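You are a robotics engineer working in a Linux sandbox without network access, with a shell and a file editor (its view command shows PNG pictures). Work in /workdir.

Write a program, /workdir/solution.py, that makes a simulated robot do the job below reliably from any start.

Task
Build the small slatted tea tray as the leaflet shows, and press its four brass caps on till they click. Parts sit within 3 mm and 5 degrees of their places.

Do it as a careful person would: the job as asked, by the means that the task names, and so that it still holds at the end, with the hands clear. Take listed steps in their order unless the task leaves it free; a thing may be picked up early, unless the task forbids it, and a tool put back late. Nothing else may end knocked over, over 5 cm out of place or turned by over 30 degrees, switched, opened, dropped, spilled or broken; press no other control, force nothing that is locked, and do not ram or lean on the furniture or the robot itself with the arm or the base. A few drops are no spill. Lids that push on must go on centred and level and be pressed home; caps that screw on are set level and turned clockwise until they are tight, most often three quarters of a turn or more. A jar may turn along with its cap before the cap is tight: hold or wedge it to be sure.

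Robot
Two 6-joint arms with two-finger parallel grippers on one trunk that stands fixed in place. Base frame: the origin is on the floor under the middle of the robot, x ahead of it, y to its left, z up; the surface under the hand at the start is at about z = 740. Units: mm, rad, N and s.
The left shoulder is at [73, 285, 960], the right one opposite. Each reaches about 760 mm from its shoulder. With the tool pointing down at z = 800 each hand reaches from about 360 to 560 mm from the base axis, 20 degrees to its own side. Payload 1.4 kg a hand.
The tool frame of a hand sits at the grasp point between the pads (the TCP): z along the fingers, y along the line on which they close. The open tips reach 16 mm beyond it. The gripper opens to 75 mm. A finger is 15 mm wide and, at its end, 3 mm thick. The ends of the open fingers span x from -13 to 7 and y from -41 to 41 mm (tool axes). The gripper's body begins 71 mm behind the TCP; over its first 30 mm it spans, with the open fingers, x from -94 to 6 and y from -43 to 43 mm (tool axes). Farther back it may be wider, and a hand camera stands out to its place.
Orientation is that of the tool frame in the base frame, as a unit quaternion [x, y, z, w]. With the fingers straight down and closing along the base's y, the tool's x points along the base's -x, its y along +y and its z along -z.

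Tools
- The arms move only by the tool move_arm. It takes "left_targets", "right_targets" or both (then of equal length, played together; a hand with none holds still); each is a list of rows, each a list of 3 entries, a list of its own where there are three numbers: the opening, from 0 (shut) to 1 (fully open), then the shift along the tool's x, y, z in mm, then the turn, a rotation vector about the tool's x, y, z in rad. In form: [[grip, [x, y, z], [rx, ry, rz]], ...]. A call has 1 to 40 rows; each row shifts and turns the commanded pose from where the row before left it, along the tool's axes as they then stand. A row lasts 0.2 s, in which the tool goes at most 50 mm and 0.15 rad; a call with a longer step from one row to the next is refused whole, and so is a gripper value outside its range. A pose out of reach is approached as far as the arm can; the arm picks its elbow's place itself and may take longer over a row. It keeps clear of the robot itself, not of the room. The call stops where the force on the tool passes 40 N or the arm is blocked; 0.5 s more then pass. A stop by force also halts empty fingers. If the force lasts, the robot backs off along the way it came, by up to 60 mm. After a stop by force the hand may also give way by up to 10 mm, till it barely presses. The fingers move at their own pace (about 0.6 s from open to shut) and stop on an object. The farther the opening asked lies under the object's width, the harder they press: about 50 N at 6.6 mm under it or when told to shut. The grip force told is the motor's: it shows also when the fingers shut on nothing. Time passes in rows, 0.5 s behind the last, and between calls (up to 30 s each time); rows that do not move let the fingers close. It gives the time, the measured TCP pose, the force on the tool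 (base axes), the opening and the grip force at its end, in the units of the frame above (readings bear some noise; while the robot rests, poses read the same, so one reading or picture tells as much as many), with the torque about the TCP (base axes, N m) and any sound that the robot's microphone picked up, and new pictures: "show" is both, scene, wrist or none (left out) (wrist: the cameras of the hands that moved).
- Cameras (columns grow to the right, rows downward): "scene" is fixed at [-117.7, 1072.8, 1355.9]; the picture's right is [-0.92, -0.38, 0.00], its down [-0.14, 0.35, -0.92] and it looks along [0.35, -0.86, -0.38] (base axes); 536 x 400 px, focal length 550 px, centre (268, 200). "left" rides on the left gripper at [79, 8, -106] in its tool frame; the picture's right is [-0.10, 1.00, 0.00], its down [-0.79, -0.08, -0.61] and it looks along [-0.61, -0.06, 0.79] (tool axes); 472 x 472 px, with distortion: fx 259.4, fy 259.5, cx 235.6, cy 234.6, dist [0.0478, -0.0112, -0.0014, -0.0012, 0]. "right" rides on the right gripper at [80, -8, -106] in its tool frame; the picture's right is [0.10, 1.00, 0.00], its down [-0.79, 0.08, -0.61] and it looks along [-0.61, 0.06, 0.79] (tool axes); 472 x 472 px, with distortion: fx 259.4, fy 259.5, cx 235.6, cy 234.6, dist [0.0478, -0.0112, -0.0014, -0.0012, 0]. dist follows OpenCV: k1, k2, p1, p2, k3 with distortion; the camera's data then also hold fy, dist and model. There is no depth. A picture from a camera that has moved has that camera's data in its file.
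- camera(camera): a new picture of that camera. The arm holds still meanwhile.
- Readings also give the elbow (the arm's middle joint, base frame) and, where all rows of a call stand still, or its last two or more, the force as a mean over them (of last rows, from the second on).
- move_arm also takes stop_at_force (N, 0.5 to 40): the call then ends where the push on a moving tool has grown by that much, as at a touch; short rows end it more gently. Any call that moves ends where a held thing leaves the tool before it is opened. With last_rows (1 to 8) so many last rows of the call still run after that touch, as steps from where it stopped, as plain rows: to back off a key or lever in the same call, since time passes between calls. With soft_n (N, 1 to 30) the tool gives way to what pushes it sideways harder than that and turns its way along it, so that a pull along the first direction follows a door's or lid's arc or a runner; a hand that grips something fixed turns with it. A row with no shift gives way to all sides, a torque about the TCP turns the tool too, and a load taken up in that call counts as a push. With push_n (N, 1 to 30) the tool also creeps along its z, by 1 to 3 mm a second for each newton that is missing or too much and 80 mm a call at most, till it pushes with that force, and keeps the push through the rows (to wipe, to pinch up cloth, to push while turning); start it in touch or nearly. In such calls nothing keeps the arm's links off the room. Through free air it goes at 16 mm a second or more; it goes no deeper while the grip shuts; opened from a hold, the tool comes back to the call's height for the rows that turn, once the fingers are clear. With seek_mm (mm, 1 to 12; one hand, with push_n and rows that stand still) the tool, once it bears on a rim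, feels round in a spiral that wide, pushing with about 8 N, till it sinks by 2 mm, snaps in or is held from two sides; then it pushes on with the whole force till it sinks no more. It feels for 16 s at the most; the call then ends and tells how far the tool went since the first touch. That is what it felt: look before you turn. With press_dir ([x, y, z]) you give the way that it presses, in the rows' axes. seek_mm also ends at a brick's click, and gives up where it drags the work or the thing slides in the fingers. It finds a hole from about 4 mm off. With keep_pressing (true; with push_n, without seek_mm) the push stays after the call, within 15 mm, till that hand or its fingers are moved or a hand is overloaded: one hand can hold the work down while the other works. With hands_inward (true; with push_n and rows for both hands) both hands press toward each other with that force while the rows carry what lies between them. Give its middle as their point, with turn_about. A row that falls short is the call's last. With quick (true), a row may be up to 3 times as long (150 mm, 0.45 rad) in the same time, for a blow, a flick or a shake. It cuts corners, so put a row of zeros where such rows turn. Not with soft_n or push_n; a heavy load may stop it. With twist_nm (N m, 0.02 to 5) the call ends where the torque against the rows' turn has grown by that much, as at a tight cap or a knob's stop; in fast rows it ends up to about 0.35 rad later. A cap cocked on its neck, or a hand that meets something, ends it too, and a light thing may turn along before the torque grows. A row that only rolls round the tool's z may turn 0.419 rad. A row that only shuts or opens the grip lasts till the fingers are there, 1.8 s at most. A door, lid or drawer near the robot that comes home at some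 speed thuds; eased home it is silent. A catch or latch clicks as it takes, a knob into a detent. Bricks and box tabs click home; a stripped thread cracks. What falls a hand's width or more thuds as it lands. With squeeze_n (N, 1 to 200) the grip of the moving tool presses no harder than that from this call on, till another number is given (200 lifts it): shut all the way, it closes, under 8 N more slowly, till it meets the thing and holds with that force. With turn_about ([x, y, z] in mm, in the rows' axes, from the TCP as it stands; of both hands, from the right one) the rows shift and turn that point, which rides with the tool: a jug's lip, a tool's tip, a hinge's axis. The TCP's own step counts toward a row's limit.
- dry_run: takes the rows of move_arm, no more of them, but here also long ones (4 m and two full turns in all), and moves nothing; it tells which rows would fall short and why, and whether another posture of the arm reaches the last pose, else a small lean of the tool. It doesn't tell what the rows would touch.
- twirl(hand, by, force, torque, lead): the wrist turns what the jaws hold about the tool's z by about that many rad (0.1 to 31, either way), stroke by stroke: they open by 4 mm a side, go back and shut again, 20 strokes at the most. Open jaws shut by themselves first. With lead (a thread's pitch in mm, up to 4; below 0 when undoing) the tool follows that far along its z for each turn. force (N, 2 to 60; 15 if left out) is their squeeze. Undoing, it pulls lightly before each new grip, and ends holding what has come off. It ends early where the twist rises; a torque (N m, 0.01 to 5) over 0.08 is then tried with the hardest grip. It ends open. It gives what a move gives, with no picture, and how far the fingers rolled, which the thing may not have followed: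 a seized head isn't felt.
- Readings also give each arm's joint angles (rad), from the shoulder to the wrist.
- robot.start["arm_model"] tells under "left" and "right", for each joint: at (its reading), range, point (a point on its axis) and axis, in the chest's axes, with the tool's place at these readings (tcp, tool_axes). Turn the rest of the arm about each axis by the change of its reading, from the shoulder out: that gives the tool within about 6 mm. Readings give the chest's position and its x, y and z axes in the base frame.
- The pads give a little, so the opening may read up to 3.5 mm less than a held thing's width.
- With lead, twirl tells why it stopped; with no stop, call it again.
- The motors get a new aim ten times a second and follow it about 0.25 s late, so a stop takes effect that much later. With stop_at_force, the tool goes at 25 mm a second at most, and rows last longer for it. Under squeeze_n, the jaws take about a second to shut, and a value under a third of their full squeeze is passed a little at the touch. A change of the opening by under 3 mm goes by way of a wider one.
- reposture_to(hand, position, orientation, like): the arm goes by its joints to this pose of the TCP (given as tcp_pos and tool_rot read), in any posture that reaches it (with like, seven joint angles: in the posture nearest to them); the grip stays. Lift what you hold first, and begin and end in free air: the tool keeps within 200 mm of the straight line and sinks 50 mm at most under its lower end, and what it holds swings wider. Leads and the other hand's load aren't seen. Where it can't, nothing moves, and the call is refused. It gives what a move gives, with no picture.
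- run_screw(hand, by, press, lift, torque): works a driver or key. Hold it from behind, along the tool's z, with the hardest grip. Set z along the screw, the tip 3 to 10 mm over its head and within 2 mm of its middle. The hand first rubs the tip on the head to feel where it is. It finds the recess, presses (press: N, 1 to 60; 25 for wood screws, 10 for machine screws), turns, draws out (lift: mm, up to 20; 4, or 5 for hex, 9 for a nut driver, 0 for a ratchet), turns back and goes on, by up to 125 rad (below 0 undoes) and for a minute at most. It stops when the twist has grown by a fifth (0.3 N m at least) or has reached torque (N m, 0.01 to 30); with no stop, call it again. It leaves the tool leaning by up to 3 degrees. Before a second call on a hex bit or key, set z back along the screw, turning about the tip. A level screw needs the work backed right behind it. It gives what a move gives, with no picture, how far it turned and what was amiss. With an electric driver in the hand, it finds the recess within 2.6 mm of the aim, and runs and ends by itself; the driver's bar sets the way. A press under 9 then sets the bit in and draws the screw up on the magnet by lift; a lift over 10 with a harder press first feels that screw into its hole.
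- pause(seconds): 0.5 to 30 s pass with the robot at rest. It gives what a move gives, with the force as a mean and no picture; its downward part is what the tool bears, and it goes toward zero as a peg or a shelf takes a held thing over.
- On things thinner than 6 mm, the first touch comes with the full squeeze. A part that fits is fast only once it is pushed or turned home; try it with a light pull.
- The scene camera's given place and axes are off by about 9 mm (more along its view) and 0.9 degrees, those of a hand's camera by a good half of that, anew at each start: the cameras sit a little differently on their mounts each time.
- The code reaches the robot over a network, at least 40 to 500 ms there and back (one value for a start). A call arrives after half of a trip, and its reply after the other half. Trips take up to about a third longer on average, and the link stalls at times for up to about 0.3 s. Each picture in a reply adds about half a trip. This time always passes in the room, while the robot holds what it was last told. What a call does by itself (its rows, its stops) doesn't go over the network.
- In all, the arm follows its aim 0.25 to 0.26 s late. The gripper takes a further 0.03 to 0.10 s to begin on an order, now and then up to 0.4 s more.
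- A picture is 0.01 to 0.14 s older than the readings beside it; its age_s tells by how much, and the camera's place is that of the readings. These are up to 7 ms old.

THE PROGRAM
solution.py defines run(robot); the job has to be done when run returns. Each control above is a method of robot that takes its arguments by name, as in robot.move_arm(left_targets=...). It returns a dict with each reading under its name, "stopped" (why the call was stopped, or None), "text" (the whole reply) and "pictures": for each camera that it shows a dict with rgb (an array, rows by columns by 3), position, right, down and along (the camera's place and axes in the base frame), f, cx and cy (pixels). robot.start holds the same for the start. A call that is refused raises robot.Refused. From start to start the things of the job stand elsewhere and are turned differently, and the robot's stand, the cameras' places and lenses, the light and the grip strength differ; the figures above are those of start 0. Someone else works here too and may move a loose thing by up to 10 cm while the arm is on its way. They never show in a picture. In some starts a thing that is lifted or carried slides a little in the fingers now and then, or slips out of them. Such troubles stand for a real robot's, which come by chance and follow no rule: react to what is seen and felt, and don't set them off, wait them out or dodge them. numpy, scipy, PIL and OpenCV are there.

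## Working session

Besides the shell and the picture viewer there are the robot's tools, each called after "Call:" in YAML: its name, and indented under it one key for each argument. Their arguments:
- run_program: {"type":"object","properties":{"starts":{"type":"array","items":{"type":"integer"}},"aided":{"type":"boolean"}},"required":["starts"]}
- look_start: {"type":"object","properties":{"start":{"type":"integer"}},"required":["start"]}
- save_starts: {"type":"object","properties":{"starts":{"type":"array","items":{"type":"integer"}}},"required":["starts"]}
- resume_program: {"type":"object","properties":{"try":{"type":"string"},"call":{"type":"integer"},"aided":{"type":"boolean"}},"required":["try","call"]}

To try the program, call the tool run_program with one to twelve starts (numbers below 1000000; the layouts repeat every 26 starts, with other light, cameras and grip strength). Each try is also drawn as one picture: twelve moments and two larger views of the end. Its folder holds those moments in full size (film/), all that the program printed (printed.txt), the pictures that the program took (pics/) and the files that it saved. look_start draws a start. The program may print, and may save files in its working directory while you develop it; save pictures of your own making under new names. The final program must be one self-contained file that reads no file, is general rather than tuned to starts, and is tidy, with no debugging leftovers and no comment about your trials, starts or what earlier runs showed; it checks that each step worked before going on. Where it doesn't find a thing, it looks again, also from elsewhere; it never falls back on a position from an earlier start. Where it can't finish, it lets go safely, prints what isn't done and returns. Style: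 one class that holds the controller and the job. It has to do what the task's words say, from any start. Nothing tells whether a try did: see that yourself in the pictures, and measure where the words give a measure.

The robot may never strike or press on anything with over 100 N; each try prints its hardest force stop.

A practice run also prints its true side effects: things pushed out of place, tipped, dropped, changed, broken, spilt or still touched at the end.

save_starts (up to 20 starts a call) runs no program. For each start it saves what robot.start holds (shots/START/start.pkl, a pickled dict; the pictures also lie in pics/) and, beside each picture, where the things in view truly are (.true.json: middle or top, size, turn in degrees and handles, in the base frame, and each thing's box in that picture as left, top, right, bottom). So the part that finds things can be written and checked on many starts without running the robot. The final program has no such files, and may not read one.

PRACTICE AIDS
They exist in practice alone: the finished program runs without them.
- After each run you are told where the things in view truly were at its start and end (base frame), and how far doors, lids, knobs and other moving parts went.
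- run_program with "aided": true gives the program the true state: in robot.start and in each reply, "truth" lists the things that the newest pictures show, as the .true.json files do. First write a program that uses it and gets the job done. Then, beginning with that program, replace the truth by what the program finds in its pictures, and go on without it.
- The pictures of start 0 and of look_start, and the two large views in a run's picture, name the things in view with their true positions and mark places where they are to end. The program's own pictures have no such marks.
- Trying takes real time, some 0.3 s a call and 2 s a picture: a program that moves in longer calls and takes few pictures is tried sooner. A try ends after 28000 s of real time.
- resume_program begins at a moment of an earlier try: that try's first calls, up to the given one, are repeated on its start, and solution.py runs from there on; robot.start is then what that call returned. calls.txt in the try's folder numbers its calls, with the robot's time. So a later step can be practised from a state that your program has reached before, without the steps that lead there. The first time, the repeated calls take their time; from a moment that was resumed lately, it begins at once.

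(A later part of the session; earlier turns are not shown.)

```bash
cd /workdir && cat src/d_grips.py
```

```text
# ---------------------------------------------------------------- grips and seats

TABLE, FULL_OPENING = 740.0, 75.0
STAND = box((-200, 165), (-440, 440), (793, 861))  # the plate that carries the arms
STAND_FRONT = STAND[1, 0]
PAD = np.array([0.0, 0.0, 9.0])
LEANS = np.radians(np.arange(-36, 43, 6))
SIDES = np.radians([0] + [sign * side for side in (8, 16, 20, 24, 28, 32, 40) for sign in (1, -1)])

# Where the pads may take a part: x, y, the turn of the tool, the width there, the tips' height, and a price.
HOLDS = {'frame': [(x, y, 0, 12, 30, 0) for x in (-30, 0, 30) for y in (-70, 70)]
         + [(x, 0, ROUND, 14, 30, 0.5) for x in (-107, 107)],
         'pan': [(0, 0, 0, 12, 8, 0), (0, 0, ROUND, 50, 8, 0.3)],
         'bearer': [(0, 0, 0, 10, 5, 0), (-21, 0, 0, 10, 5, 0.2), (-42, 0, 0, 10, 5, 1), (21, 0, 0, 10, 5, 2),
                    (-60, 0, 0, 10, 4, 8)],
         'slat': [(-25, 0, 0, 14, 7, 0), (-40, 0, 0, 14, 7, 0.5), (-75, 0, 0, 14, 7, 2.5), (0, 0, 0, 14, 7, 1.5),
                  (35, 0, 0, 14, 7, 4)],
         'rail': [(0, 0, 0, 24, 3, 0), (-20, 0, 0, 24, 3, 0.4), (20, 0, 0, 24, 3, 1)],
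         'cap': [(0, 0, 0, 16, 4.8, 0)],
         'fallen bearer': [(0, 7, ROUND, 6, 1.5, 0), (0, 7, -ROUND, 6, 1.5, 0)]
         + [(x, 0, turn, 18, 2, 0) for x in (-40, 0, 40) for turn in (0, np.pi)],
         'fallen cap': [(2, 0, 0, 16, 2, 0), (2, 0, np.pi, 16, 2, 0)],
         'upturned cap': [(0, 0, 0, 16, 3, 0)]}


def hand_points(opening):
    """Points on the finger tips, and on the rest of the hand, in the tool's axes."""
    tips = [(5, 1.5, 14.3), (-8.4, 1.5, 11.4), (5, 4, 7), (-13, 3, 6), (6, 5, 0), (-18, 3, 0)]
    fingers = [(6, 7.5, -14), (-30, 5, -14), (6, 16, -36), (-22, 13, -36), (-49, 10, -36),
               (6, 27, -61), (-32, 24, -61), (-70, 20, -61)]
    tips, fingers = [np.vstack([(np.array(points) + Y * opening / 2) * (1, sign, 1) for sign in (1, -1)])
                     for points in (tips, fingers)]
    body = [(x, y, -71) for x in (6, -27, -61, -94) for y in (-45, -15, 15, 45)]
    body += [(x, y, z) for x in (6, -94) for y in (-45, 45) for z in (-100, -130)]
    camera = [(x, y, z) for x, z in ((50, -100), (96, -93), (110, -111)) for y in (-30, 0, 30)]
    return tips, np.vstack([fingers, body, camera])


def jaws(width, height, side):
    """Where the open pads stand on their line, counted from the middle of a part's foot, and how much of it they catch.

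    With a lean to the side, the lower finger comes down right beside the part so that the upper one gets over it.
    """
    sine, cosine = abs(np.sin(side)), np.cos(side)
    gap = 7 - 14 * sine
    low, high = 1.6 * sine - (width / 2 + gap) * cosine, width / 2 * cosine + (height - 5) * sine + 7
    return Record(middle=(low + high) / 2, opening=high - low, catch=(height - 1.6) * cosine - (width + max(gap, 0)) * sine)


def gripping_pose(x, y, turn, width, tip_height, height, lean, side):
    """The tool's pose in the axes of a part. With a lean to the side the part rolls into the closing pads."""
    span, attitude = jaws(width, height, side), rotation(rotation(Z * turn)[:, 0] * side) @ tool_attitude(turn, lean)
    lowest = (hand_points(span.opening)[0] @ attitude.T)[:, 2].min()
    offset = np.r_[-(attitude @ PAD)[:2], max(tip_height - 16 * abs(np.sin(side)), 1) - lowest]
    closing = attitude[:, 1] * np.sign(attitude[2, 1])
    level = closing * (1, 1, 0)
    return pose(offset + (x, y, 0) + level * (span.middle - offset @ closing) / np.cos(side) ** 2, attitude)


def grips_of(kind):
    """All grips on a kind of part. Their tool poses are indexed by grip, lean to the side, and turn of the part.

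    A part that lies the wrong way is turned with a grip that leans far one way now, and the other way afterwards.
    """
    count = 24 if SHAPES[kind].axis[2] ** 2 > 0.5 else 1 if kind in TURNED else 2
    turns = np.array([flat_pose(0, 0, 0, yaw) for yaw in np.arange(count) * 2 * np.pi / count])
    sides, height = SIDES[:1] if kind in ('frame', 'pan') else SIDES, SIZES[kind][2]
    holds = [(hold, lean) for hold in HOLDS[kind] for lean in LEANS]
    tools = np.array([[turns @ gripping_pose(*hold[:5], height, lean, side) for side in sides] for hold, lean in holds])
    catches = np.array([[jaws(hold[3], height, side).catch for side in sides] for hold, _ in holds])
    grips = Record(tools=tools, turns=turns, widths=np.array([hold[3] for hold, _ in holds], float),
                   side_prices=np.where(catches > (8 if 'cap' in kind else 3.5), (sides / 0.2) ** 2, np.inf),
                   prices=np.array([hold[5] + ((lean - 0.05) / 0.4) ** 2 + 3 * max(lean, 0) * (kind == 'cap')
                                    for hold, lean in holds]))
    if kind in TURNED:
        after = (inverse(TURNED[kind][1]) @ tools[:, 0, 0])[:, 2, :3]
        lean = np.arctan2(-after[:, 0], -after[:, 2])
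        excess = np.maximum(lean - LEANS[-1], LEANS[0] - lean)
        grips.turning = np.where((excess < 0.35) & (np.abs(after[:, 1]) < 0.1), (excess / 0.15) ** 2, np.inf)
    return grips


GRIPS = {kind: grips_of(kind) for kind in HOLDS}


def hooks_of(kind):
    """The tool's poses in the axes of a part with the shut fingers hooked over its top, to draw it along y."""
    _, width, height = SIZES[kind]
    attitudes = [rotation(-X * lean) @ DOWN @ rotation(Z * (flip + roll))
                 for lean in (0.7, 0.8, 0.9) for flip in (0, np.pi) for roll in (0, 0.35, -0.35)]
    return np.array([pose((0, -width / 2 - 8, height - 3), attitude) @ pose((3, 0, -14)) for attitude in attitudes])


def make_seats():
    """The places of the parts in the frame, in the leaflet's order; entry is how far above its seat a part goes in.

    The outer slats come first: between the wall and a neighbour there is no room to open the fingers.
    """
    seats = [('pan', 0, 0, 7.5, 0, 38.5)]
    seats += [('bearer', x, 0, 23, ROUND, 23) for x in (POCKET_X, -POCKET_X)]
    seats += [('slat', 0, y, 32, 0, 14) for y in np.array([-2.5, 2.5, -1.5, 1.5, -0.5, 0.5]) * SLAT_PITCH]
    seats += [('rail', x, 0, RIM_HEIGHT, ROUND, 20) for x in (PIN_X, -PIN_X)]
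    seats += [('cap', PIN_X * a, PIN_Y * b, RIM_HEIGHT + 12, 0, 8) for a, b in SIGNS]
    return [Record(kind=kind, place=flat_pose(x, y, z, yaw), entry=entry, filled=False, tries=0)
            for kind, x, y, z, yaw, entry in seats]


def tray_shape(seats):
    """The frame with the parts that are in it."""
    bare = SHAPES['frame']
    shapes = [bare] + [moved(SHAPES[seat.kind], seat.place) for seat in seats if seat.filled]
    return make_shape(bare.colour, [shape.pieces for shape in shapes if shape.colour == bare.colour],
                      np.vstack([shape.boxes for shape in shapes]), vivid=bare.vivid)


# The ways in which a part seen from afar may turn out to lie, each with a turn about the vertical.
LIES = {'cap': [('cap', 0), ('upturned cap', 0)] + [('fallen cap', yaw) for yaw in np.arange(12) * np.pi / 6],
        'bearer': [('bearer', 0), ('fallen bearer', 0), ('fallen bearer', np.pi)]}


def plain_kind(kind):
    return kind.split()[-1]


# How a part is felt into its seat, stage by stage. One bottom corner, the toe, leads. A stage gives the toe's offset
# from the seat's mouth (along, across, up), the part's roll and pitch in degrees, the force that the toe is to exert
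# (along, across, up) and that of the other end (across, up). A tilted part has room to spare in a tight opening.
STIR = [(x, y, -2, 0, 0, 0, 0, -0.4, 0, -0.4) for x, y in ((0, 0), (2.5, 0), (0, 2.5), (-3, 0), (0, -2.5), (2.5, 0), (0, 0))]
ENTRIES = {'pan': [(-6, -6, -6, 7, 9, 0, 0, 0, 0, 0),
                   (2, -6, -6, 7, 8, 0.7, 0, 0, 0, 0),
                   (2, -5, -6, 7, 0, 0.7, 0, 0, 0, 0),
                   (0, 2, -6, 6, 0, 0, 0.5, 0, 0.5, 0),
                   (0, 2, -7, 0, 0, 0, 0.5, -0.3, 0.5, -0.3),
                   (-2, 0, -10, 0, 0, 0, 0, -0.5, 0, -0.5),
                   (0, 0, -14, 0, 0, 0, 0, -0.5, 0, -0.5)],
           'bearer': [(-2.7, -3, -4.6, 20, 4, 0, 0, 0, 0, 0),
                      (-2.7, -3, -4.6, 20, 4, 0, 0, -0.7, 0, 0),
                      (1.5, -2.5, -4.6, 20, 4, 0, 0, -0.7, 0, 0),
                      (1.5, -2.5, -4.6, 20, 3, 1.7, 0, -0.7, 0, 0),
                      (1.5, -2.5, -4.6, 20, 0, 1.7, 0, -0.7, 0, -0.7),
                      (0.5, -0.5, -4.6, 20, 0, 0.7, 2.2, -0.8, 0.5, -0.8),
                      (0, -0.5, -4.6, 17, 0, 0.3, 0.7, -0.8, 2.4, -0.8),
                      (0, 0, -5, 12, 0, 0, 2, -0.8, 1, -0.8),
                      (0, 0, -5.5, 7, 0, 0, 1, -0.8, 2.2, -0.8),
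                      (0, 0, -7, 0, 0, 0, 1.2, -1, 1.2, -1),
                      (0, 0, -11, 0, 0, 0, 0, -0.7, 0, -0.7)],
           'slat': [(-8, 0, -9, 0, 10, 0, 0, 0, 0, 0),
                    (2, 0, -9, 0, 9, 0.7, 0, 0, 0, 0),
                    (3, 0, -8, 0, 3, 0.7, 0, -0.2, 0, 0),
                    (2, 0, -8, 0, -1, 0.7, 0, -0.2, 0, -0.3),
                    (0, 0, -8.5, 0, 0, 0, 0, -0.4, 0, -0.4),
                    (0, 2.5, -9, 0, 0, 0, 0.3, -0.4, 0.3, -0.4),
                    (0, -2.5, -10, 0, 0, 0, -0.3, -0.4, -0.3, -0.4),
                    (0, 0, -14, 0, 0, 0, 0, -0.8, 0, -0.8)],
           'rail': STIR + [(0, 0, -11, 0, 0, 0, 0, -0.7, 0, -0.7)],
           'cap': STIR + [(0, 0, -4, 0, 0, 0, 0, -0.8, 0, -0.8)]}
ENTERED = {'pan': 7.0, 'bearer': 5.5, 'slat': 10.0, 'rail': 5.5, 'cap': 2.0}

# After a miss, the aim is shifted in turn by these steps (along, across, up), as far as suits the part.
AIMS = np.array([(3.5, 0, -1.5), (-3.5, 0, 1.5), (0, 3, 0), (0, -3, 0), (6, 0, -2.5), (-6, 0, 2.5),
                 (3, 3, 0), (-3, -3, 0), (3, -3, 0), (-3, 3, 0)])
AIM_SHARES = {'pan': (0.5, 0.5, 1), 'bearer': (0.3, 0.3, 1), 'slat': (0, 0.7, 1), 'rail': (1, 0.7, 0), 'cap': (1, 1, 0)}


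def perches(seat):
    """The ways in which a part that was let go at its seat may lie: in it, with one end up, or with both."""
    return [seat.place @ pose(Z * (near + far) / 2, rotation(Y * (near - far) / SIZES[seat.kind][0]))
            for near, far in min(seat.entry, 24) * np.array([(0, 0), (1, 0), (0, 1), (0.7, 0.7)])]


def corners_of(kind):
    length, width, height = SIZES[kind]
    return np.vstack([rectangle(length / 2, width / 2, z) for z in (0, height)])


def outline_of(kind):
    corners = corners_of(kind)
    return np.vstack([np.linspace(a, b, 9) for a, b in zip(corners[:4], corners[[1, 2, 3, 0]])])


def levelled(place):
    return flat_pose(*place[:3, 3], heading(place))


def grasping_pose(place, tools):
    """The tool's poses for grips on a part that may lie aslant: level, at the part's height there."""
    return raised(levelled(place) @ tools, tools[..., :2, 3] @ place[2, :2])


def squared(hold, kind):
    """How a part that lay so in the tool's axes sits once the pads have closed on it."""
    height = SIZES[kind][2]
    middle, across = apply(hold, Z * height / 2), hold[1, :3]
    if len(GRIPS[kind].turns) > 2:
        hold = hold @ flat_pose(0, 0, 0, np.arctan2(-across[0], across[1]))
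    axis = hold[:3, np.abs(hold[1, :2]).argmax()]
    axis = axis * np.sign(axis[1])
    matrix = rotation(unit(np.cross(axis, Y)) * np.arccos(min(axis[1], 1))) @ hold[:3, :3]
    return pose(middle * (1, 0, 1) - matrix[:, 2] * height / 2, matrix)


def turned_about(point, turn):
    return pose(point, rotation(turn)) @ pose(-point)


def relief(ground, things):
    """How high everything on the table stands: as it is, and broadened for sparse points to be checked against."""
    fine = (TABLE + np.maximum(ground.boards * BOARD[2], ground.rise)).astype(np.float32)
    for thing in things:
        for bounds in thing.shape.boxes:
            corners = apply(thing.place, box_corners(bounds))
            outline = cv2.convexHull(np.round((corners[:, :2] - ground.low) / CELL).astype(np.int32))
            top = cv2.fillConvexPoly(np.zeros_like(fine), outline, float(corners[:, 2].max()))
            np.maximum(fine, top, out=fine)
    return Record(low=ground.low, fine=fine, broad=cv2.dilate(fine, disc(20)))


def clearance(heights, layer, tools, points):
    """How far the lowest of some points that ride with the tool stays above a layer of the relief."""
    points = riding(tools, points)
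    return (points[..., 2] - cells(heights, layer, points)).min(-1)


def stand_gap(hand, joints, points):
    """How far some points that ride with the tool stay clear of the plate under the arms, as it is and as it reads."""
    points = np.concatenate([riding(forward(hand.root, joints), points), riding(tool_pose(hand, joints), points)], -2)
    outside = np.maximum(STAND[0] - points, points - STAND[1])
    return np.where(outside.max(-1) > 0, np.linalg.norm(np.maximum(outside, 0), axis=-1), outside[..., 0]).min(-1)


def resting(ground, kind, place):
    """The pose in which a part would rest at its place: flat, or with one end up on a board."""
    along = np.linspace(-0.48, 0.48, 24) * max(SIZES[kind][0] * (SIZES[kind][0] > 20), 2)
    levels = TABLE + BOARD[2] * cells(ground, ground.boards, apply(levelled(place), np.outer(along, X)))
    grades = (levels[12:] - levels[:12, None]) / (along[12:] - along[:12, None])
    middles = levels[12:] - grades * along[12:]
    tilt = rotation(-Y * grades.flat[middles.argmax()])
    return flat_pose(*place[:2, 3], middles.max(), heading(place)) @ pose(matrix=tilt)


def level_spots(ground, taken, kind, room, random, count=120):
    """Some places where a part would lie flat, on the table or on a board, clear of the cells that are taken."""
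    length, width, _ = SIZES[kind]
    x, y, yaw = random.uniform((STAND_FRONT + 40, -450, -np.pi), (580, 450, np.pi), (20000, 3)).T[..., None]
    along, across = np.reshape(np.meshgrid(*[np.linspace(-size / 2, size / 2, int(size / 12) + 2)
                                             for size in (length, width)]), (2, -1))
    points = np.stack([x + along * np.cos(yaw) - across * np.sin(yaw), y + along * np.sin(yaw) + across * np.cos(yaw)], -1)
    boards = cv2.blur(ground.boards.astype(np.float32), (11, 11))
    under = cells(ground, boards, points)
    level = (under.min(1) > 0.99) | (under.max(1) < 0.01)
    free = ~cells(ground, cv2.dilate(taken.astype(np.uint8), disc(2 * room)), points).any(1)
    return np.array([flat_pose(x[index, 0], y[index, 0], TABLE + BOARD[2] * under[index, 0], yaw[index, 0])
                     for index in np.flatnonzero(level & free)[:count]]).reshape(-1, 4, 4)


def sliding_ways(ground, start, random, count=40):
    """Some ways to slide the frame to the robot's front past the boards, each with the least gap on it."""
    length, width, _ = SIZES['frame']
    walls = (ground.boards | ground.other | ~ground.table) & ~covered(ground, start, length + 4, width + 4)
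    room, outline = cv2.distanceTransform((~walls).astype(np.uint8), cv2.DIST_L2, 3) * CELL, outline_of('frame')
    ways = []
    for x, y, turn in random.uniform((360, -90, -0.7), (490, 90, 0.7), (6000, 3)):
        goal = flat_pose(x, y, start[2, 3], heading(start) + turn)
        if len(ways) < count and cells(ground, room, apply(goal, outline)).min() > 0:
            way = between(start, goal, 7)
            ways.append((way, min(cells(ground, room, apply(place, outline)).min() for place in way[1:])))
            ways = [(way, gap) for way, gap in ways if gap > 0]
    return ways
```

```bash
cd /workdir && sed -n 1,470p src/e_job.py
```

```text
# ---------------------------------------------------------------- the job

FRICTION = np.array([5.5, 17.0, 8.0, 6.0, 9.0, 7.0]) / 1000
STIFFNESS = np.array([80.0, 80.0, 80.0, 10.0, 10.0, 10.0]) * 1000
RUN_UP = np.array([22.0, 0.0, 22.0, -20.0, -30.0, 28.0]) / 1000
PARKED = (40, 230, 0)
SURVEY = [PARKED, (0, 200, 0), (-45, 230, 0), (-42, 400, 10), (-3, 380, 8), (32, 400, 10), (20, 535, 25),
          (-8, 535, 25), (-35, 535, 25)]
MAP_LOW, MAP_HIGH = (60, -720), (900, 720)
REGRIP = 3.5  # the cost of putting a part down and taking it anew
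SETBACKS = 30
PUSHED = doubt_of((3, 3, 0.5), (0.1, 0.1, 1.5))  # how the frame may shift on the table
SEATED = doubt_of((0.6, 0.5, 0.5), (0.7, 0.2, 0.3))  # how a part may lie in its seat, and on top of it
PERCHED = doubt_of((3, 2.5, 2.5), (3, 1.5, 1.5))
ASLANT = doubt_of((0, 0, 7), (4, 4, 0))
SETTLED = doubt_of((0.4, 0.2, 0.25), (0.2, 0.15, 0.2))  # how a part may shift in the fingers: as a rule, and when it slides
SLID = doubt_of((3, 0.3, 3), (0.5, 3, 0.5))


class TrayBuilder:
    """Drives the two arms and builds the tray. A step that fails raises RuntimeError and is tried anew."""

    def __init__(self, robot):
        self.robot = robot
        self.random = np.random.default_rng(0)
        self.hands = [self.make_hand(number, name) for number, name in enumerate(('left', 'right'))]
        self.seats = make_seats()
        self.parts, self.misses = [], []
        self.frame = self.ground = self.heights = self.lane = self.reply = None
        self.clicked, self.troubles = False, 0

    # ------------------------------------------------------------ moving

    def make_hand(self, number, name):
        start, side = self.robot.start, 1 - 2 * number
        hand = Record(number=number, name=name, side=side, root=np.add(start['chest position'], (60, 300 * side, 0)),
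                      errors=np.zeros(UNKNOWNS), trim=np.array([0, -0.006, 0, 0, 0, 0]), drift=np.zeros(6),
                      grip=1.0, held=None, parked=False, landings=0)
        self.read(hand, start)
        hand.aim, hand.goal = hand.reading, hand.joints
        picture = start['pictures'][name]
        axes = np.array([picture['right'], picture['down'], picture['along']]).T
        hand.given_mount = inverse(hand.reading) @ pose(picture['position'], axes)
        return hand

    def read(self, hand, reply):
        self.reply = reply
        for line in reply['text'].splitlines():
            if line.startswith('heard'):
                self.clicked = (self.clicked or 'snap' in line or 'click' in line) and 'pop' not in line
        hand.reading = pose(reply[hand.name + '_tcp_pos'], quaternion_matrix(reply[hand.name + '_tool_rot']))
        hand.joints, hand.width = solve(hand.root, hand.reading), reply[hand.name + '_gripper_width']
        hand.tool = tool_pose(hand, hand.joints)

    def play(self, hand, path, look=False):
        """Moves along rows of joint angles, leading each joint by its friction; gives a view at the end if asked."""
        rows = []
        for joints in path:
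            joints = self.off_stand(hand, joints, 0)
            hand.drift = np.clip(hand.drift + (joints - hand.goal) / 0.002, -1, 1)
            hand.goal = joints
            start = hand.aim
            led = self.off_stand(hand, np.clip(joints + hand.trim + FRICTION * hand.drift, JOINT_LOW, JOINT_HIGH), 0)
            whole = to_step(inverse(start) @ forward(hand.root, led))
            count = int(max(np.linalg.norm(whole[:3]) / 49, np.linalg.norm(whole[3:]) / 0.147)) + 1
            for number in range(count):
                step = to_step(inverse(hand.aim) @ start @ from_step(whole * (number + 1) / count))
                step = np.r_[step[:3].round(1), step[3:].round(3)]  # the robot rounds too, and would drift off
                hand.aim = hand.aim @ from_step(step)
                rows.append([hand.grip, step[:3].tolist(), step[3:].tolist()])
        while rows:
            batch, rows = rows[:40], rows[40:]
            show = 'wrist' if look and not rows else 'none'
            self.read(hand, self.robot.move_arm(**{hand.name + '_targets': batch}, show=show))
            reason = self.reply['stopped'] or 'out of reach' in self.reply['text'] and 'a pose was out of reach'
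            if reason:
                self.regain(hand)
                raise RuntimeError(f'the {hand.name} arm stopped: {reason}')
        return self.view(hand) if look else None

    def regain(self, hand):
        """After a stop the commanded pose is unknown: draw back a little, then command a pose outright."""
        step = to_step(inverse(hand.tool) @ tool_pose(hand, self.off_stand(hand, self.lifted(hand, hand.joints, 35), 12))) / 3
        self.read(hand, self.robot.move_arm(**{hand.name + '_targets': [[hand.grip, step[:3].tolist(), step[3:].tolist()]] * 3}))
        hand.aim, hand.goal = hand.reading, hand.joints
        self.robot.reposture_to(hand=hand.name, position=self.reply[hand.name + '_tcp_pos'],
                                orientation=self.reply[hand.name + '_tool_rot'], like=self.reply[hand.name + '_joint angles'])

    def view(self, hand):
        picture = self.reply['pictures'][hand.name]
        lens = Record(fx=picture['f'], fy=picture['fy'], cx=picture['cx'], cy=picture['cy'],
                      dist=np.array(picture['dist'], float))
        view = Record(hand=hand, lens=lens, rgb=picture['rgb'], joints=hand.joints, width=hand.width)
        self.orient(view)
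        return view

    @staticmethod
    def orient(view):
        """Brings a view up to date with what is known of its hand's errors."""
        view.camera = camera_pose(view.hand, view.joints)
        view.free = gripper_mask(view.lens, view.rgb.shape[:2], mount_pose(view.hand), view.width, 3)

    def set_opening(self, hand, opening):
        hand.grip = float(np.clip(opening / FULL_OPENING, 0, 1))
        self.play(hand, [hand.goal])

    @staticmethod
    def lifted(hand, joints, height):
        return reachable(joints_for(hand, raised(tool_pose(hand, joints), height)))

    @staticmethod
    def extent(hand):
        """Points on the hand and its load, in the tool's axes."""
        load = [apply(hand.hold, outline_of(hand.held.kind))] if hand.held else []
        return np.vstack([*hand_points(hand.held_width if hand.held else hand.grip * FULL_OPENING), *load])

    def off_stand(self, hand, joints, margin):
        """The same posture, or else one further ahead that keeps the hand and its load off the robot's stand."""
        short = margin - stand_gap(hand, joints, self.extent(hand))
        return reachable(joints_for(hand, pose(X * short) @ tool_pose(hand, joints))) if short > 0 else joints

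    def headroom(self, hand, joints):
        """How far the hand and its load are above everything on the table."""
        tool = tool_pose(hand, joints)
        if self.heights is None:
            return tool[2, 3] - TABLE - 105
        return clearance(self.heights, self.heights.broad, tool, self.extent(hand))

    def route(self, hand, end):
        """Corners of a way to some joint angles that passes over everything, if need be with the arm drawn in."""
        def drawn_in(joints):
            return reachable(joints + max(1.35 - joints[2], 0) * np.array([0, -0.62, 1, -0.38, 0, 0]))

        start, best = hand.goal, None
        for stops in ([start, end], [start, drawn_in(start), drawn_in(end), end]):
            way = np.vstack([np.linspace(a, b, int(np.abs(b - a).max() / 0.05) + 2) for a, b in zip(stops, stops[1:])])
            way = [self.off_stand(hand, joints, 15) for joints in way]
            needs = np.array([max(28 - self.headroom(hand, joints), 0) for joints in way])
            needs = np.array([needs[max(index - 2, 0):index + 3].max() for index in range(len(needs))])
            if best is None or needs[1:-1].sum() + 300 < best[1][1:-1].sum():
                best = way, needs
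        return [start] + [self.lifted(hand, joints, need) if need else joints for joints, need in zip(*best)] + [end]

    def travel(self, hand, joints, look=False):
        """Goes a long way, and ends with every joint coming from its usual side."""
        for other in self.hands:
            if other is not hand and not other.parked and hand.parked:
                self.park(other)
        hand.parked, hand.landings = False, 0
        before = reachable(joints - RUN_UP - (0, 0.04, 0, -0.04, 0, 0))
        return self.play(hand, paced(self.route(hand, before)) + [(before + joints) / 2, joints, joints], look)

    def lookout(self, hand, bearing, distance, lean):
        bearing = np.radians(bearing) * hand.side
        position = np.r_[hand.root[:2] + distance * np.array([np.cos(bearing), np.sin(bearing)]), TABLE + 210]
        return reachable(solve(hand.root, pose(position, tool_attitude(bearing, np.radians(lean)))))

    def park(self, hand):
        hand.parked = False
        self.travel(hand, self.lookout(hand, *PARKED))
        hand.parked = True

    def column(self, hand, tool, start, end, stride=8.0):
        """Rows straight up or down between two heights above a pose."""
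        heights = np.linspace(start, end, int(abs(end - start) / stride) + 2)[1:]
        return [reachable(joints_for(hand, raised(tool, height))) for height in heights]

    def land(self, hand, tool, tolerance=0.7, rise=20.0, look=False, tries=4):
        """Comes down to a pose in free air, again and again till the readings agree with it; the joints are sticky."""
        top = reachable(joints_for(hand, raised(tool, rise)))
        for attempt in range(tries):
            before = reachable(top - RUN_UP)
            corners = [hand.goal, self.lifted(hand, hand.goal, max(tool[2, 3] + rise - hand.tool[2, 3], 0)), before]
            self.play(hand, paced(corners) + [top] + self.column(hand, tool, rise, 0))
            miss = to_step(inverse(hand.tool) @ tool_pose(hand, hand.goal))
            across = np.linalg.norm((hand.tool[:3, :3] @ miss[:3]) * (1, 1, 0.5)) + 40 * np.linalg.norm(miss[3:])
            if across < tolerance + 0.2 * attempt:
                break
            hand.landings += 1
            hand.trim = np.clip(hand.trim + max(0.8 / hand.landings, 0.3) * (hand.goal - hand.joints), -0.035, 0.035)
        return self.play(hand, [hand.goal], True) if look else None

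    def rise(self, hand, height, look=False):
        return self.play(hand, self.column(hand, tool_pose(hand, hand.goal), 0, height, 12.0), look)

    # ------------------------------------------------------------ getting to know the robot and the table

    def calibrate(self):
        """Finds the frame, and learns the errors of both arms and cameras from views of the fingers and of it."""
        for hand in sorted(self.hands, key=lambda hand: abs(hand.tool[1, 3])):
            self.park(hand)
        sightings, views = [], []
        for hand in self.hands:
            views += self.survey(hand)
            sightings += self.sight_fingers(hand)
        middle, spread = np.r_[np.zeros(2 * UNKNOWNS), TABLE], np.r_[HAND_SPREAD, HAND_SPREAD, 1.5]
        values, _ = self.adopt(sightings, middle, middle, spread)
        for view in views:
            self.orient(view)
        start = self.spot_frame(views, ['red'], 1)[0]
        middle, values, spread = np.r_[middle, start], np.r_[values, start], np.r_[spread, 25, 25, 0.1]
        values, doubt = self.adopt(sightings, values, middle, spread)
        for hand in self.hands[::-1]:
            for joints in self.viewpoints(hand, np.r_[values[-3:-1], TABLE + 33], 190, 8):
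                view = self.travel(hand, joints, look=True)
                sighting = Record(hand=hand, stay=0, joints=view.joints)
                index = unknowns_of(sighting)
                guess = expected_place(sighting, values[index])
                _, matrix = slopes(lambda own: to_step(inverse(guess) @ expected_place(sighting, own)), values[index])
                near = matrix @ doubt[np.ix_(index, index)] @ matrix.T + 2 * carried(MODEL_DOUBT, inverse(guess))
                found = fit(view, SHAPES['frame'], guess, (near, 2 * near))
                if found.support > 0.75:
                    sighting.place = found.place
                    sighting.knowledge = weigh(found.knowledge, carried(MODEL_DOUBT, inverse(found.place)))
                    sightings.append(sighting)
                    values, doubt = self.adopt(sightings, values, middle, spread)
                views.append(view)
            if sum(sighting.hand is hand and sighting.misfit < 60 for sighting in sightings) < 6:
                raise RuntimeError(f'the {hand.name} camera has not seen the frame well enough')
        self.frame = make_thing('frame', flat_pose(*values[-3:-1], values[-4], values[-1]))
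        for view in views:
            self.orient(view)
        return views

    def adopt(self, sightings, values, middle, spread):
        values, doubt = adjust(sightings, values, middle, spread)
        for hand in self.hands:
            hand.errors = values[hand.number * UNKNOWNS:][:UNKNOWNS]
            hand.tool = tool_pose(hand, hand.joints)
        return values, doubt

    def survey(self, hand):
        hand.grip = 0.0
        return [self.travel(hand, self.lookout(hand, *station), look=True) for station in SURVEY]

    def sight_fingers(self, hand):
        sightings = []
        self.travel(hand, self.lookout(hand, -3, 400, 8))
        for opening in (34.0, FULL_OPENING):
            self.set_opening(hand, opening)
            view = self.play(hand, [hand.goal], look=True)
            view.free[3:int(0.68 * len(view.free)), 3:-3] = True
            near = carried(np.diag(HAND_SPREAD[6:12] ** 2), hand.given_mount)
            found = fit(view, finger_shape(view.width), inverse(hand.given_mount), (near, 2 * near))
            sightings.append(Record(hand=hand, stay=None, place=found.place,
                                    knowledge=weigh(found.knowledge, doubt_of(0.4, 0.3))))
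        hand.grip = 0.0
        return sightings

    @staticmethod
    def spot_frame(views, colours, count):
        ground = table_map(views, TABLE + 30, (160, -400), (800, 400))
        layer = np.max([ground.layers[colour] for colour in colours], 0)
        patches = find_patches(ground, layer, *SIZES['frame'][:2], 30, count)
        if not patches:
            raise RuntimeError('the frame is not in sight')
        return patches

    def look_round(self):
        """Surveys the table anew, and finds the frame again."""
        views = [view for hand in sorted(self.hands, key=lambda hand: hand.parked) for view in self.survey(hand)]
        last, found = heading(self.frame.place), []
        colours = ['red', 'tan', 'black'] if self.seats[0].filled else ['red']
        for x, y, yaw in [(*self.frame.place[:2, 3], last)] + self.spot_frame(views, colours, 3):
            frame = make_thing('frame', flat_pose(x, y, TABLE, last + (yaw - last + ROUND) % np.pi - ROUND))
            frame.shape, frame.moves = self.frame.shape, self.frame.moves
            self.examine(views, frame, [])
            found.append(frame)
        frame = max(found, key=lambda frame: frame.score)
        if frame.score < 0.7:
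            raise RuntimeError('the frame is not in sight')
        self.frame = frame
        return views

    def viewpoints(self, hand, centre, distance, count):
        """Postures, as unlike as may be, from which the hand's camera looks at a point from about some distance."""
        bearing, choice = np.arctan2(*(centre - hand.root)[1::-1]), []
        for number in range(12000):
            attitude = tool_attitude(*self.random.uniform((bearing - 1.7, -0.3, -0.45), (bearing + 1.7, 0.55, 0.45)))
            ray = attitude @ (-0.28, 0, 0.96)
            eye = centre - ray * distance * self.random.uniform(1, 1.5 + number / 3000)
            tool = pose(eye - attitude @ hand.given_mount[:3, 3], attitude)
            joints = joints_for(hand, tool)
            if joint_room(joints) > 0.1 and min(self.headroom(hand, joints), stand_gap(hand, joints, self.extent(hand))) > 22:
                choice.append(np.r_[joints, ray])
            if len(choice) == 150:
                break
        if not choice:
            return []
        choice = np.array(choice)
        chosen = [choice[np.argmax(choice[:, 5])]]
        while len(chosen) < count:
            apart = np.linalg.norm((choice[:, None] - chosen) * (2, 1, 1, 1, 1, 0.6, 2, 2, 2), axis=2).min(1)
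            chosen.append(choice[np.argmax(apart)])
        return sorted(np.array(chosen)[:, :6], key=lambda joints: joints[5])

    def close_views(self, centre, distance, count):
        """Looks at a point from several sides with the hand that is best placed for it."""
        hand = min(self.hands, key=lambda hand: np.linalg.norm(centre - hand.root) + 80 * hand.parked)
        hand.grip = 0.0
        for joints in self.viewpoints(hand, centre, distance, count):
            yield self.travel(hand, joints, look=True)

    def take_stock(self, views):
        """Finds the loose parts that are still needed, and maps the table."""
        for view in views:
            view.free = view.free & ~silhouette(view, self.frame)
        ground = table_map(views, TABLE + 10, MAP_LOW, MAP_HIGH)
        self.parts = []
        ground.table = table_top(ground)
        free = ground.table & ~covered(ground, self.frame.place, *SIZES['frame'][:2])
        self.gather(ground, views, ['pan'], free)
        lay_of_land(ground, self.things())
        self.gather(ground, views, ['slat', 'rail', 'bearer', 'cap'], free & ~ground.other)
        ground.blocked = blocked_cells(ground, self.things())
        self.ground = ground
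        self.update_heights()

    def gather(self, ground, views, kinds, region):
        """Adds the best sightings of some kinds to the parts; of two that lie in the same place the better stays."""
        wanted = {kind: len(self.open_seats(kind)) for kind in kinds}
        found = [make_thing(kind, flat_pose(x, y, TABLE + 4, yaw)) for kind in kinds if wanted[kind]
                 for x, y, yaw in find_patches(ground, ground.layers[SHAPES[kind].colour] * region, *SIZES[kind][:2],
                                               14 if kind == 'pan' else 10, wanted[kind] + (1 if kind == 'pan' else 4))]
        for part in found:
            self.examine(views, part, [self.frame])
            if part.kind in ('slat', 'rail'):
                part.score += 0.15 * (ends_shown(ground, part) - 0.5)
            part.score -= 0.1 * sum(miss.kind == part.kind and overlap(part, miss) for miss in self.misses)
        for part in sorted(found, key=lambda part: -part.score):
            if part.score > 0.45 and wanted[part.kind] and not any(overlap(part, other) for other in self.things()):
                wanted[part.kind] -= 1
                self.parts.append(part)

    def examine(self, views, thing, others):
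        """Fits a thing in the two views that show its place best, and scores it."""
        for view in best_views(views, thing.kind, thing.place)[:2]:
            doubt = thing.doubt + 3 * carried(MODEL_DOUBT, inverse(thing.place) @ view.camera)
            thing.score += self.observe(view, thing, (doubt, 2 * doubt), others, 0.55).merit / 2

    def identify(self, part):
        """Tells from close by which way up a part lies."""
        kind, others = plain_kind(part.kind), self.things(part)
        middle = apply(part.place, Z * SIZES[part.kind][2] / 2)
        options = [make_thing(lie, flat_pose(*middle - Z * SIZES[lie][2] / 2, heading(part.place) + yaw))
                   for lie, yaw in LIES[kind]]
        for view in self.close_views(middle, 85 + SIZES[kind][0] / 2, 4):
            for option in options:
                doubt = option.doubt + doubt_of(1.5, 0.4)
                found = self.observe(view, option, (doubt, 2 * doubt), others, 0.6)
                option.score += evidence(view, option.kind, found.place)
        best = max(options, key=lambda option: option.score)
        part.kind, part.shape, part.place, part.sure = best.kind, best.shape, best.place, True
        self.update_heights()

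    @staticmethod
    def observe(view, thing, doubts, others, needed, margin=0.0):
        """Fits a thing in a view, where other things may hide it; it is put where it is seen if the fit is good."""
        guess = inverse(view.camera) @ thing.place
        blockers = [(inverse(thing.place) @ other.place, other.shape.boxes + [[-margin], [margin]]) for other in others]
        found = fit(view, thing.shape, guess, doubts, blockers)
        found.good = found.merit > needed
        if found.good:
            whole = found.place, np.linalg.inv(found.prior + found.knowledge)
            place, thing.doubt = whole if thing.kind == 'frame' else tempered(found, guess)
            thing.place = view.camera @ place
        return found

    def observe_loose(self, view, thing, doubt):
        """Finds a thing that should lie on the ground. It may have been shifted, or may lie aslant on something."""
        shifted = doubt + doubt_of((min(SIZES[thing.kind][0] / 8, 18) + 3, 6, 0), (0, 0, 4))
        doubts = (doubt, shifted) if 'cap' in thing.kind else (doubt, shifted, shifted + ASLANT)
        found = self.observe(view, thing, doubts, self.things(thing), 0.62)
        if not found.good:
            self.misses.append(thing)
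            raise RuntimeError(f'the {thing.kind} is not where it was')
        thing.aslant = thing.aslant or found.surprise == 2

    def observe_frame(self, view, doubt, *others):
        """Finds the frame anew, and tells how much of its outline is in sight."""
        found = self.observe(view, self.frame, (doubt, doubt + PUSHED, doubt + 8 * PUSHED), others, 0.72, 1.0)
        if not found.good and found.seen > 40:
            raise RuntimeError('the frame is not where it was')
        return found.seen * found.good

    def observe_held(self, view):
        """Measures how the part sits in the fingers, and tells whether that is well and it has not slid."""
        hand, part, before = view.hand, view.hand.held, view.hand.hold
        self.check_grip(hand)
        part.place = hand.tool @ before
        shares, needed = ((0, 0.3), 0.45) if plain_kind(part.kind) == 'cap' else ((0, 1, 5), 0.5)
        found = self.observe(view, part, [carried(hand.doubt + share * SLID, inverse(before)) for share in shares], [], needed)
        hand.hold, hand.doubt = inverse(hand.tool) @ part.place, SETTLED
        slide = to_step(hand.hold @ inverse(before))
        steady = (np.linalg.norm(slide[:3]) < 3.5 and abs(slide[4]) < 0.07) or part.moves > 2
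        tips = apply(inverse(hand.hold), hand_points(hand.width)[0])[:, 2].min()
        return found.good and steady and (2.2 if part.kind == 'cap' else -0.5) < tips < SIZES[part.kind][2] - 3

    @staticmethod
    def check_grip(hand):
        if hand.width < hand.held_width / 2:
            raise RuntimeError(f'the {hand.held.kind} has left the fingers')

    def things(self, *left_out):
        return [thing for thing in [self.frame] + self.parts
                if not any(thing is other for other in left_out + tuple(hand.held for hand in self.hands))]

    def open_seats(self, kind):
        return [seat for seat in self.seats if seat.kind == plain_kind(kind) and not seat.filled]

    def loose_parts(self, kind):
        return [part for part in self.parts if plain_kind(part.kind) == kind]

    def update_heights(self):
        self.heights = relief(self.ground, self.things())

    # ------------------------------------------------------------ planning

    def pose_costs(self, hand, tools, openings, heights, seat=False):
        """What it costs the hand to be at some poses and to come down to them; openings go with the first axis."""
        joints = joints_for(hand, tools)
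        room = np.minimum(joint_room(joints), joint_room(joints_for(hand, raised(tools, 30))))
        costs = np.where(room > 0.07, 2 * ramp(room, 0.3, 0.07) ** 2, np.inf)
        costs += (4 if seat else 1) * ramp(joints[..., 2], 1.05, 0.45) ** 2
        for opening in np.unique(openings):
            chosen = np.isfinite(costs) & (openings == opening).reshape(-1, *[1] * (costs.ndim - 1))
            ends, rest = hand_points(opening)
            gap = clearance(heights, heights.broad, tools[chosen], rest)
            costs[chosen] += np.where(gap > 0, 2 * ramp(gap, 10, 0) ** 2, np.inf)
            if not seat:
                gap = clearance(heights, heights.fine, tools[chosen], ends)
                costs[chosen] += 8 * ramp(gap, -3, -12) + 25 * np.abs(tools[chosen][:, 2, 1]) * ramp(gap, -2, -6)
            chosen &= np.isfinite(costs) & (tools[..., 0, 3] < STAND_FRONT + 190)
            gap = stand_gap(hand, joints[chosen], rest)
            costs[chosen] += np.where(gap > 4, (2 + 4 * self.troubles) * ramp(gap, 30, 4) ** 2, np.inf)
        return costs

    def seat_pose_costs(self, hand, frame, tools, openings, heights):
        """At a seat the camera should also be over the frame, so as to see much of it."""
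        aside = np.linalg.norm((tools[..., :3, 3] + 50 * tools[..., :3, 0] - frame[:3, 3])[..., :2], axis=-1)
        return self.pose_costs(hand, tools, openings, heights, True) + 3 * ramp(aside, 115, 170)

    def take_costs(self, hand, thing, heights):
        """For each grip on a thing: its least cost, and the tool's pose in the thing's axes then."""
        grips = GRIPS[thing.kind]
        costs = self.pose_costs(hand, grasping_pose(thing.place, grips.tools), grips.widths + 14, heights)
        costs += grips.side_prices[..., None] + self.random.uniform(0, min(self.troubles, 3), costs.shape)
        costs, tools = costs.reshape(len(costs), -1), grips.tools.reshape(len(costs), -1, 4, 4)
        return costs.min(1), tools[np.arange(len(tools)), costs.argmin(1)]

    def spot_costs(self, hand, kind, spots):
        """For each grip and spot, what it costs to put a part down there, or to take it up."""
        grips = GRIPS[kind]
        tools = spots[None, :, None] @ grips.tools[:, None, 0, ::len(grips.turns) // 8 or 1]
        return self.pose_costs(hand, tools, grips.widths + 14, self.heights).min(2)

    def give_costs(self, hand, kind, seat, frame, heights):
        """For each grip, what it costs to set a part into its seat, or to turn one that lies the wrong way."""
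        grips = GRIPS[kind]
        if kind in TURNED:
            return grips.turning
        tools = frame @ seat.place @ grips.tools[:, 0]
        return grips.prices + self.seat_pose_costs(hand, frame, tools, grips.widths + 4, heights).min(1)

    def spots(self, kind):
        """Free places to put a part down, and the cost of going on with it from each."""
        taken = self.ground.blocked | (self.lane.cells if self.lane else False)
        for thing in self.things():
```

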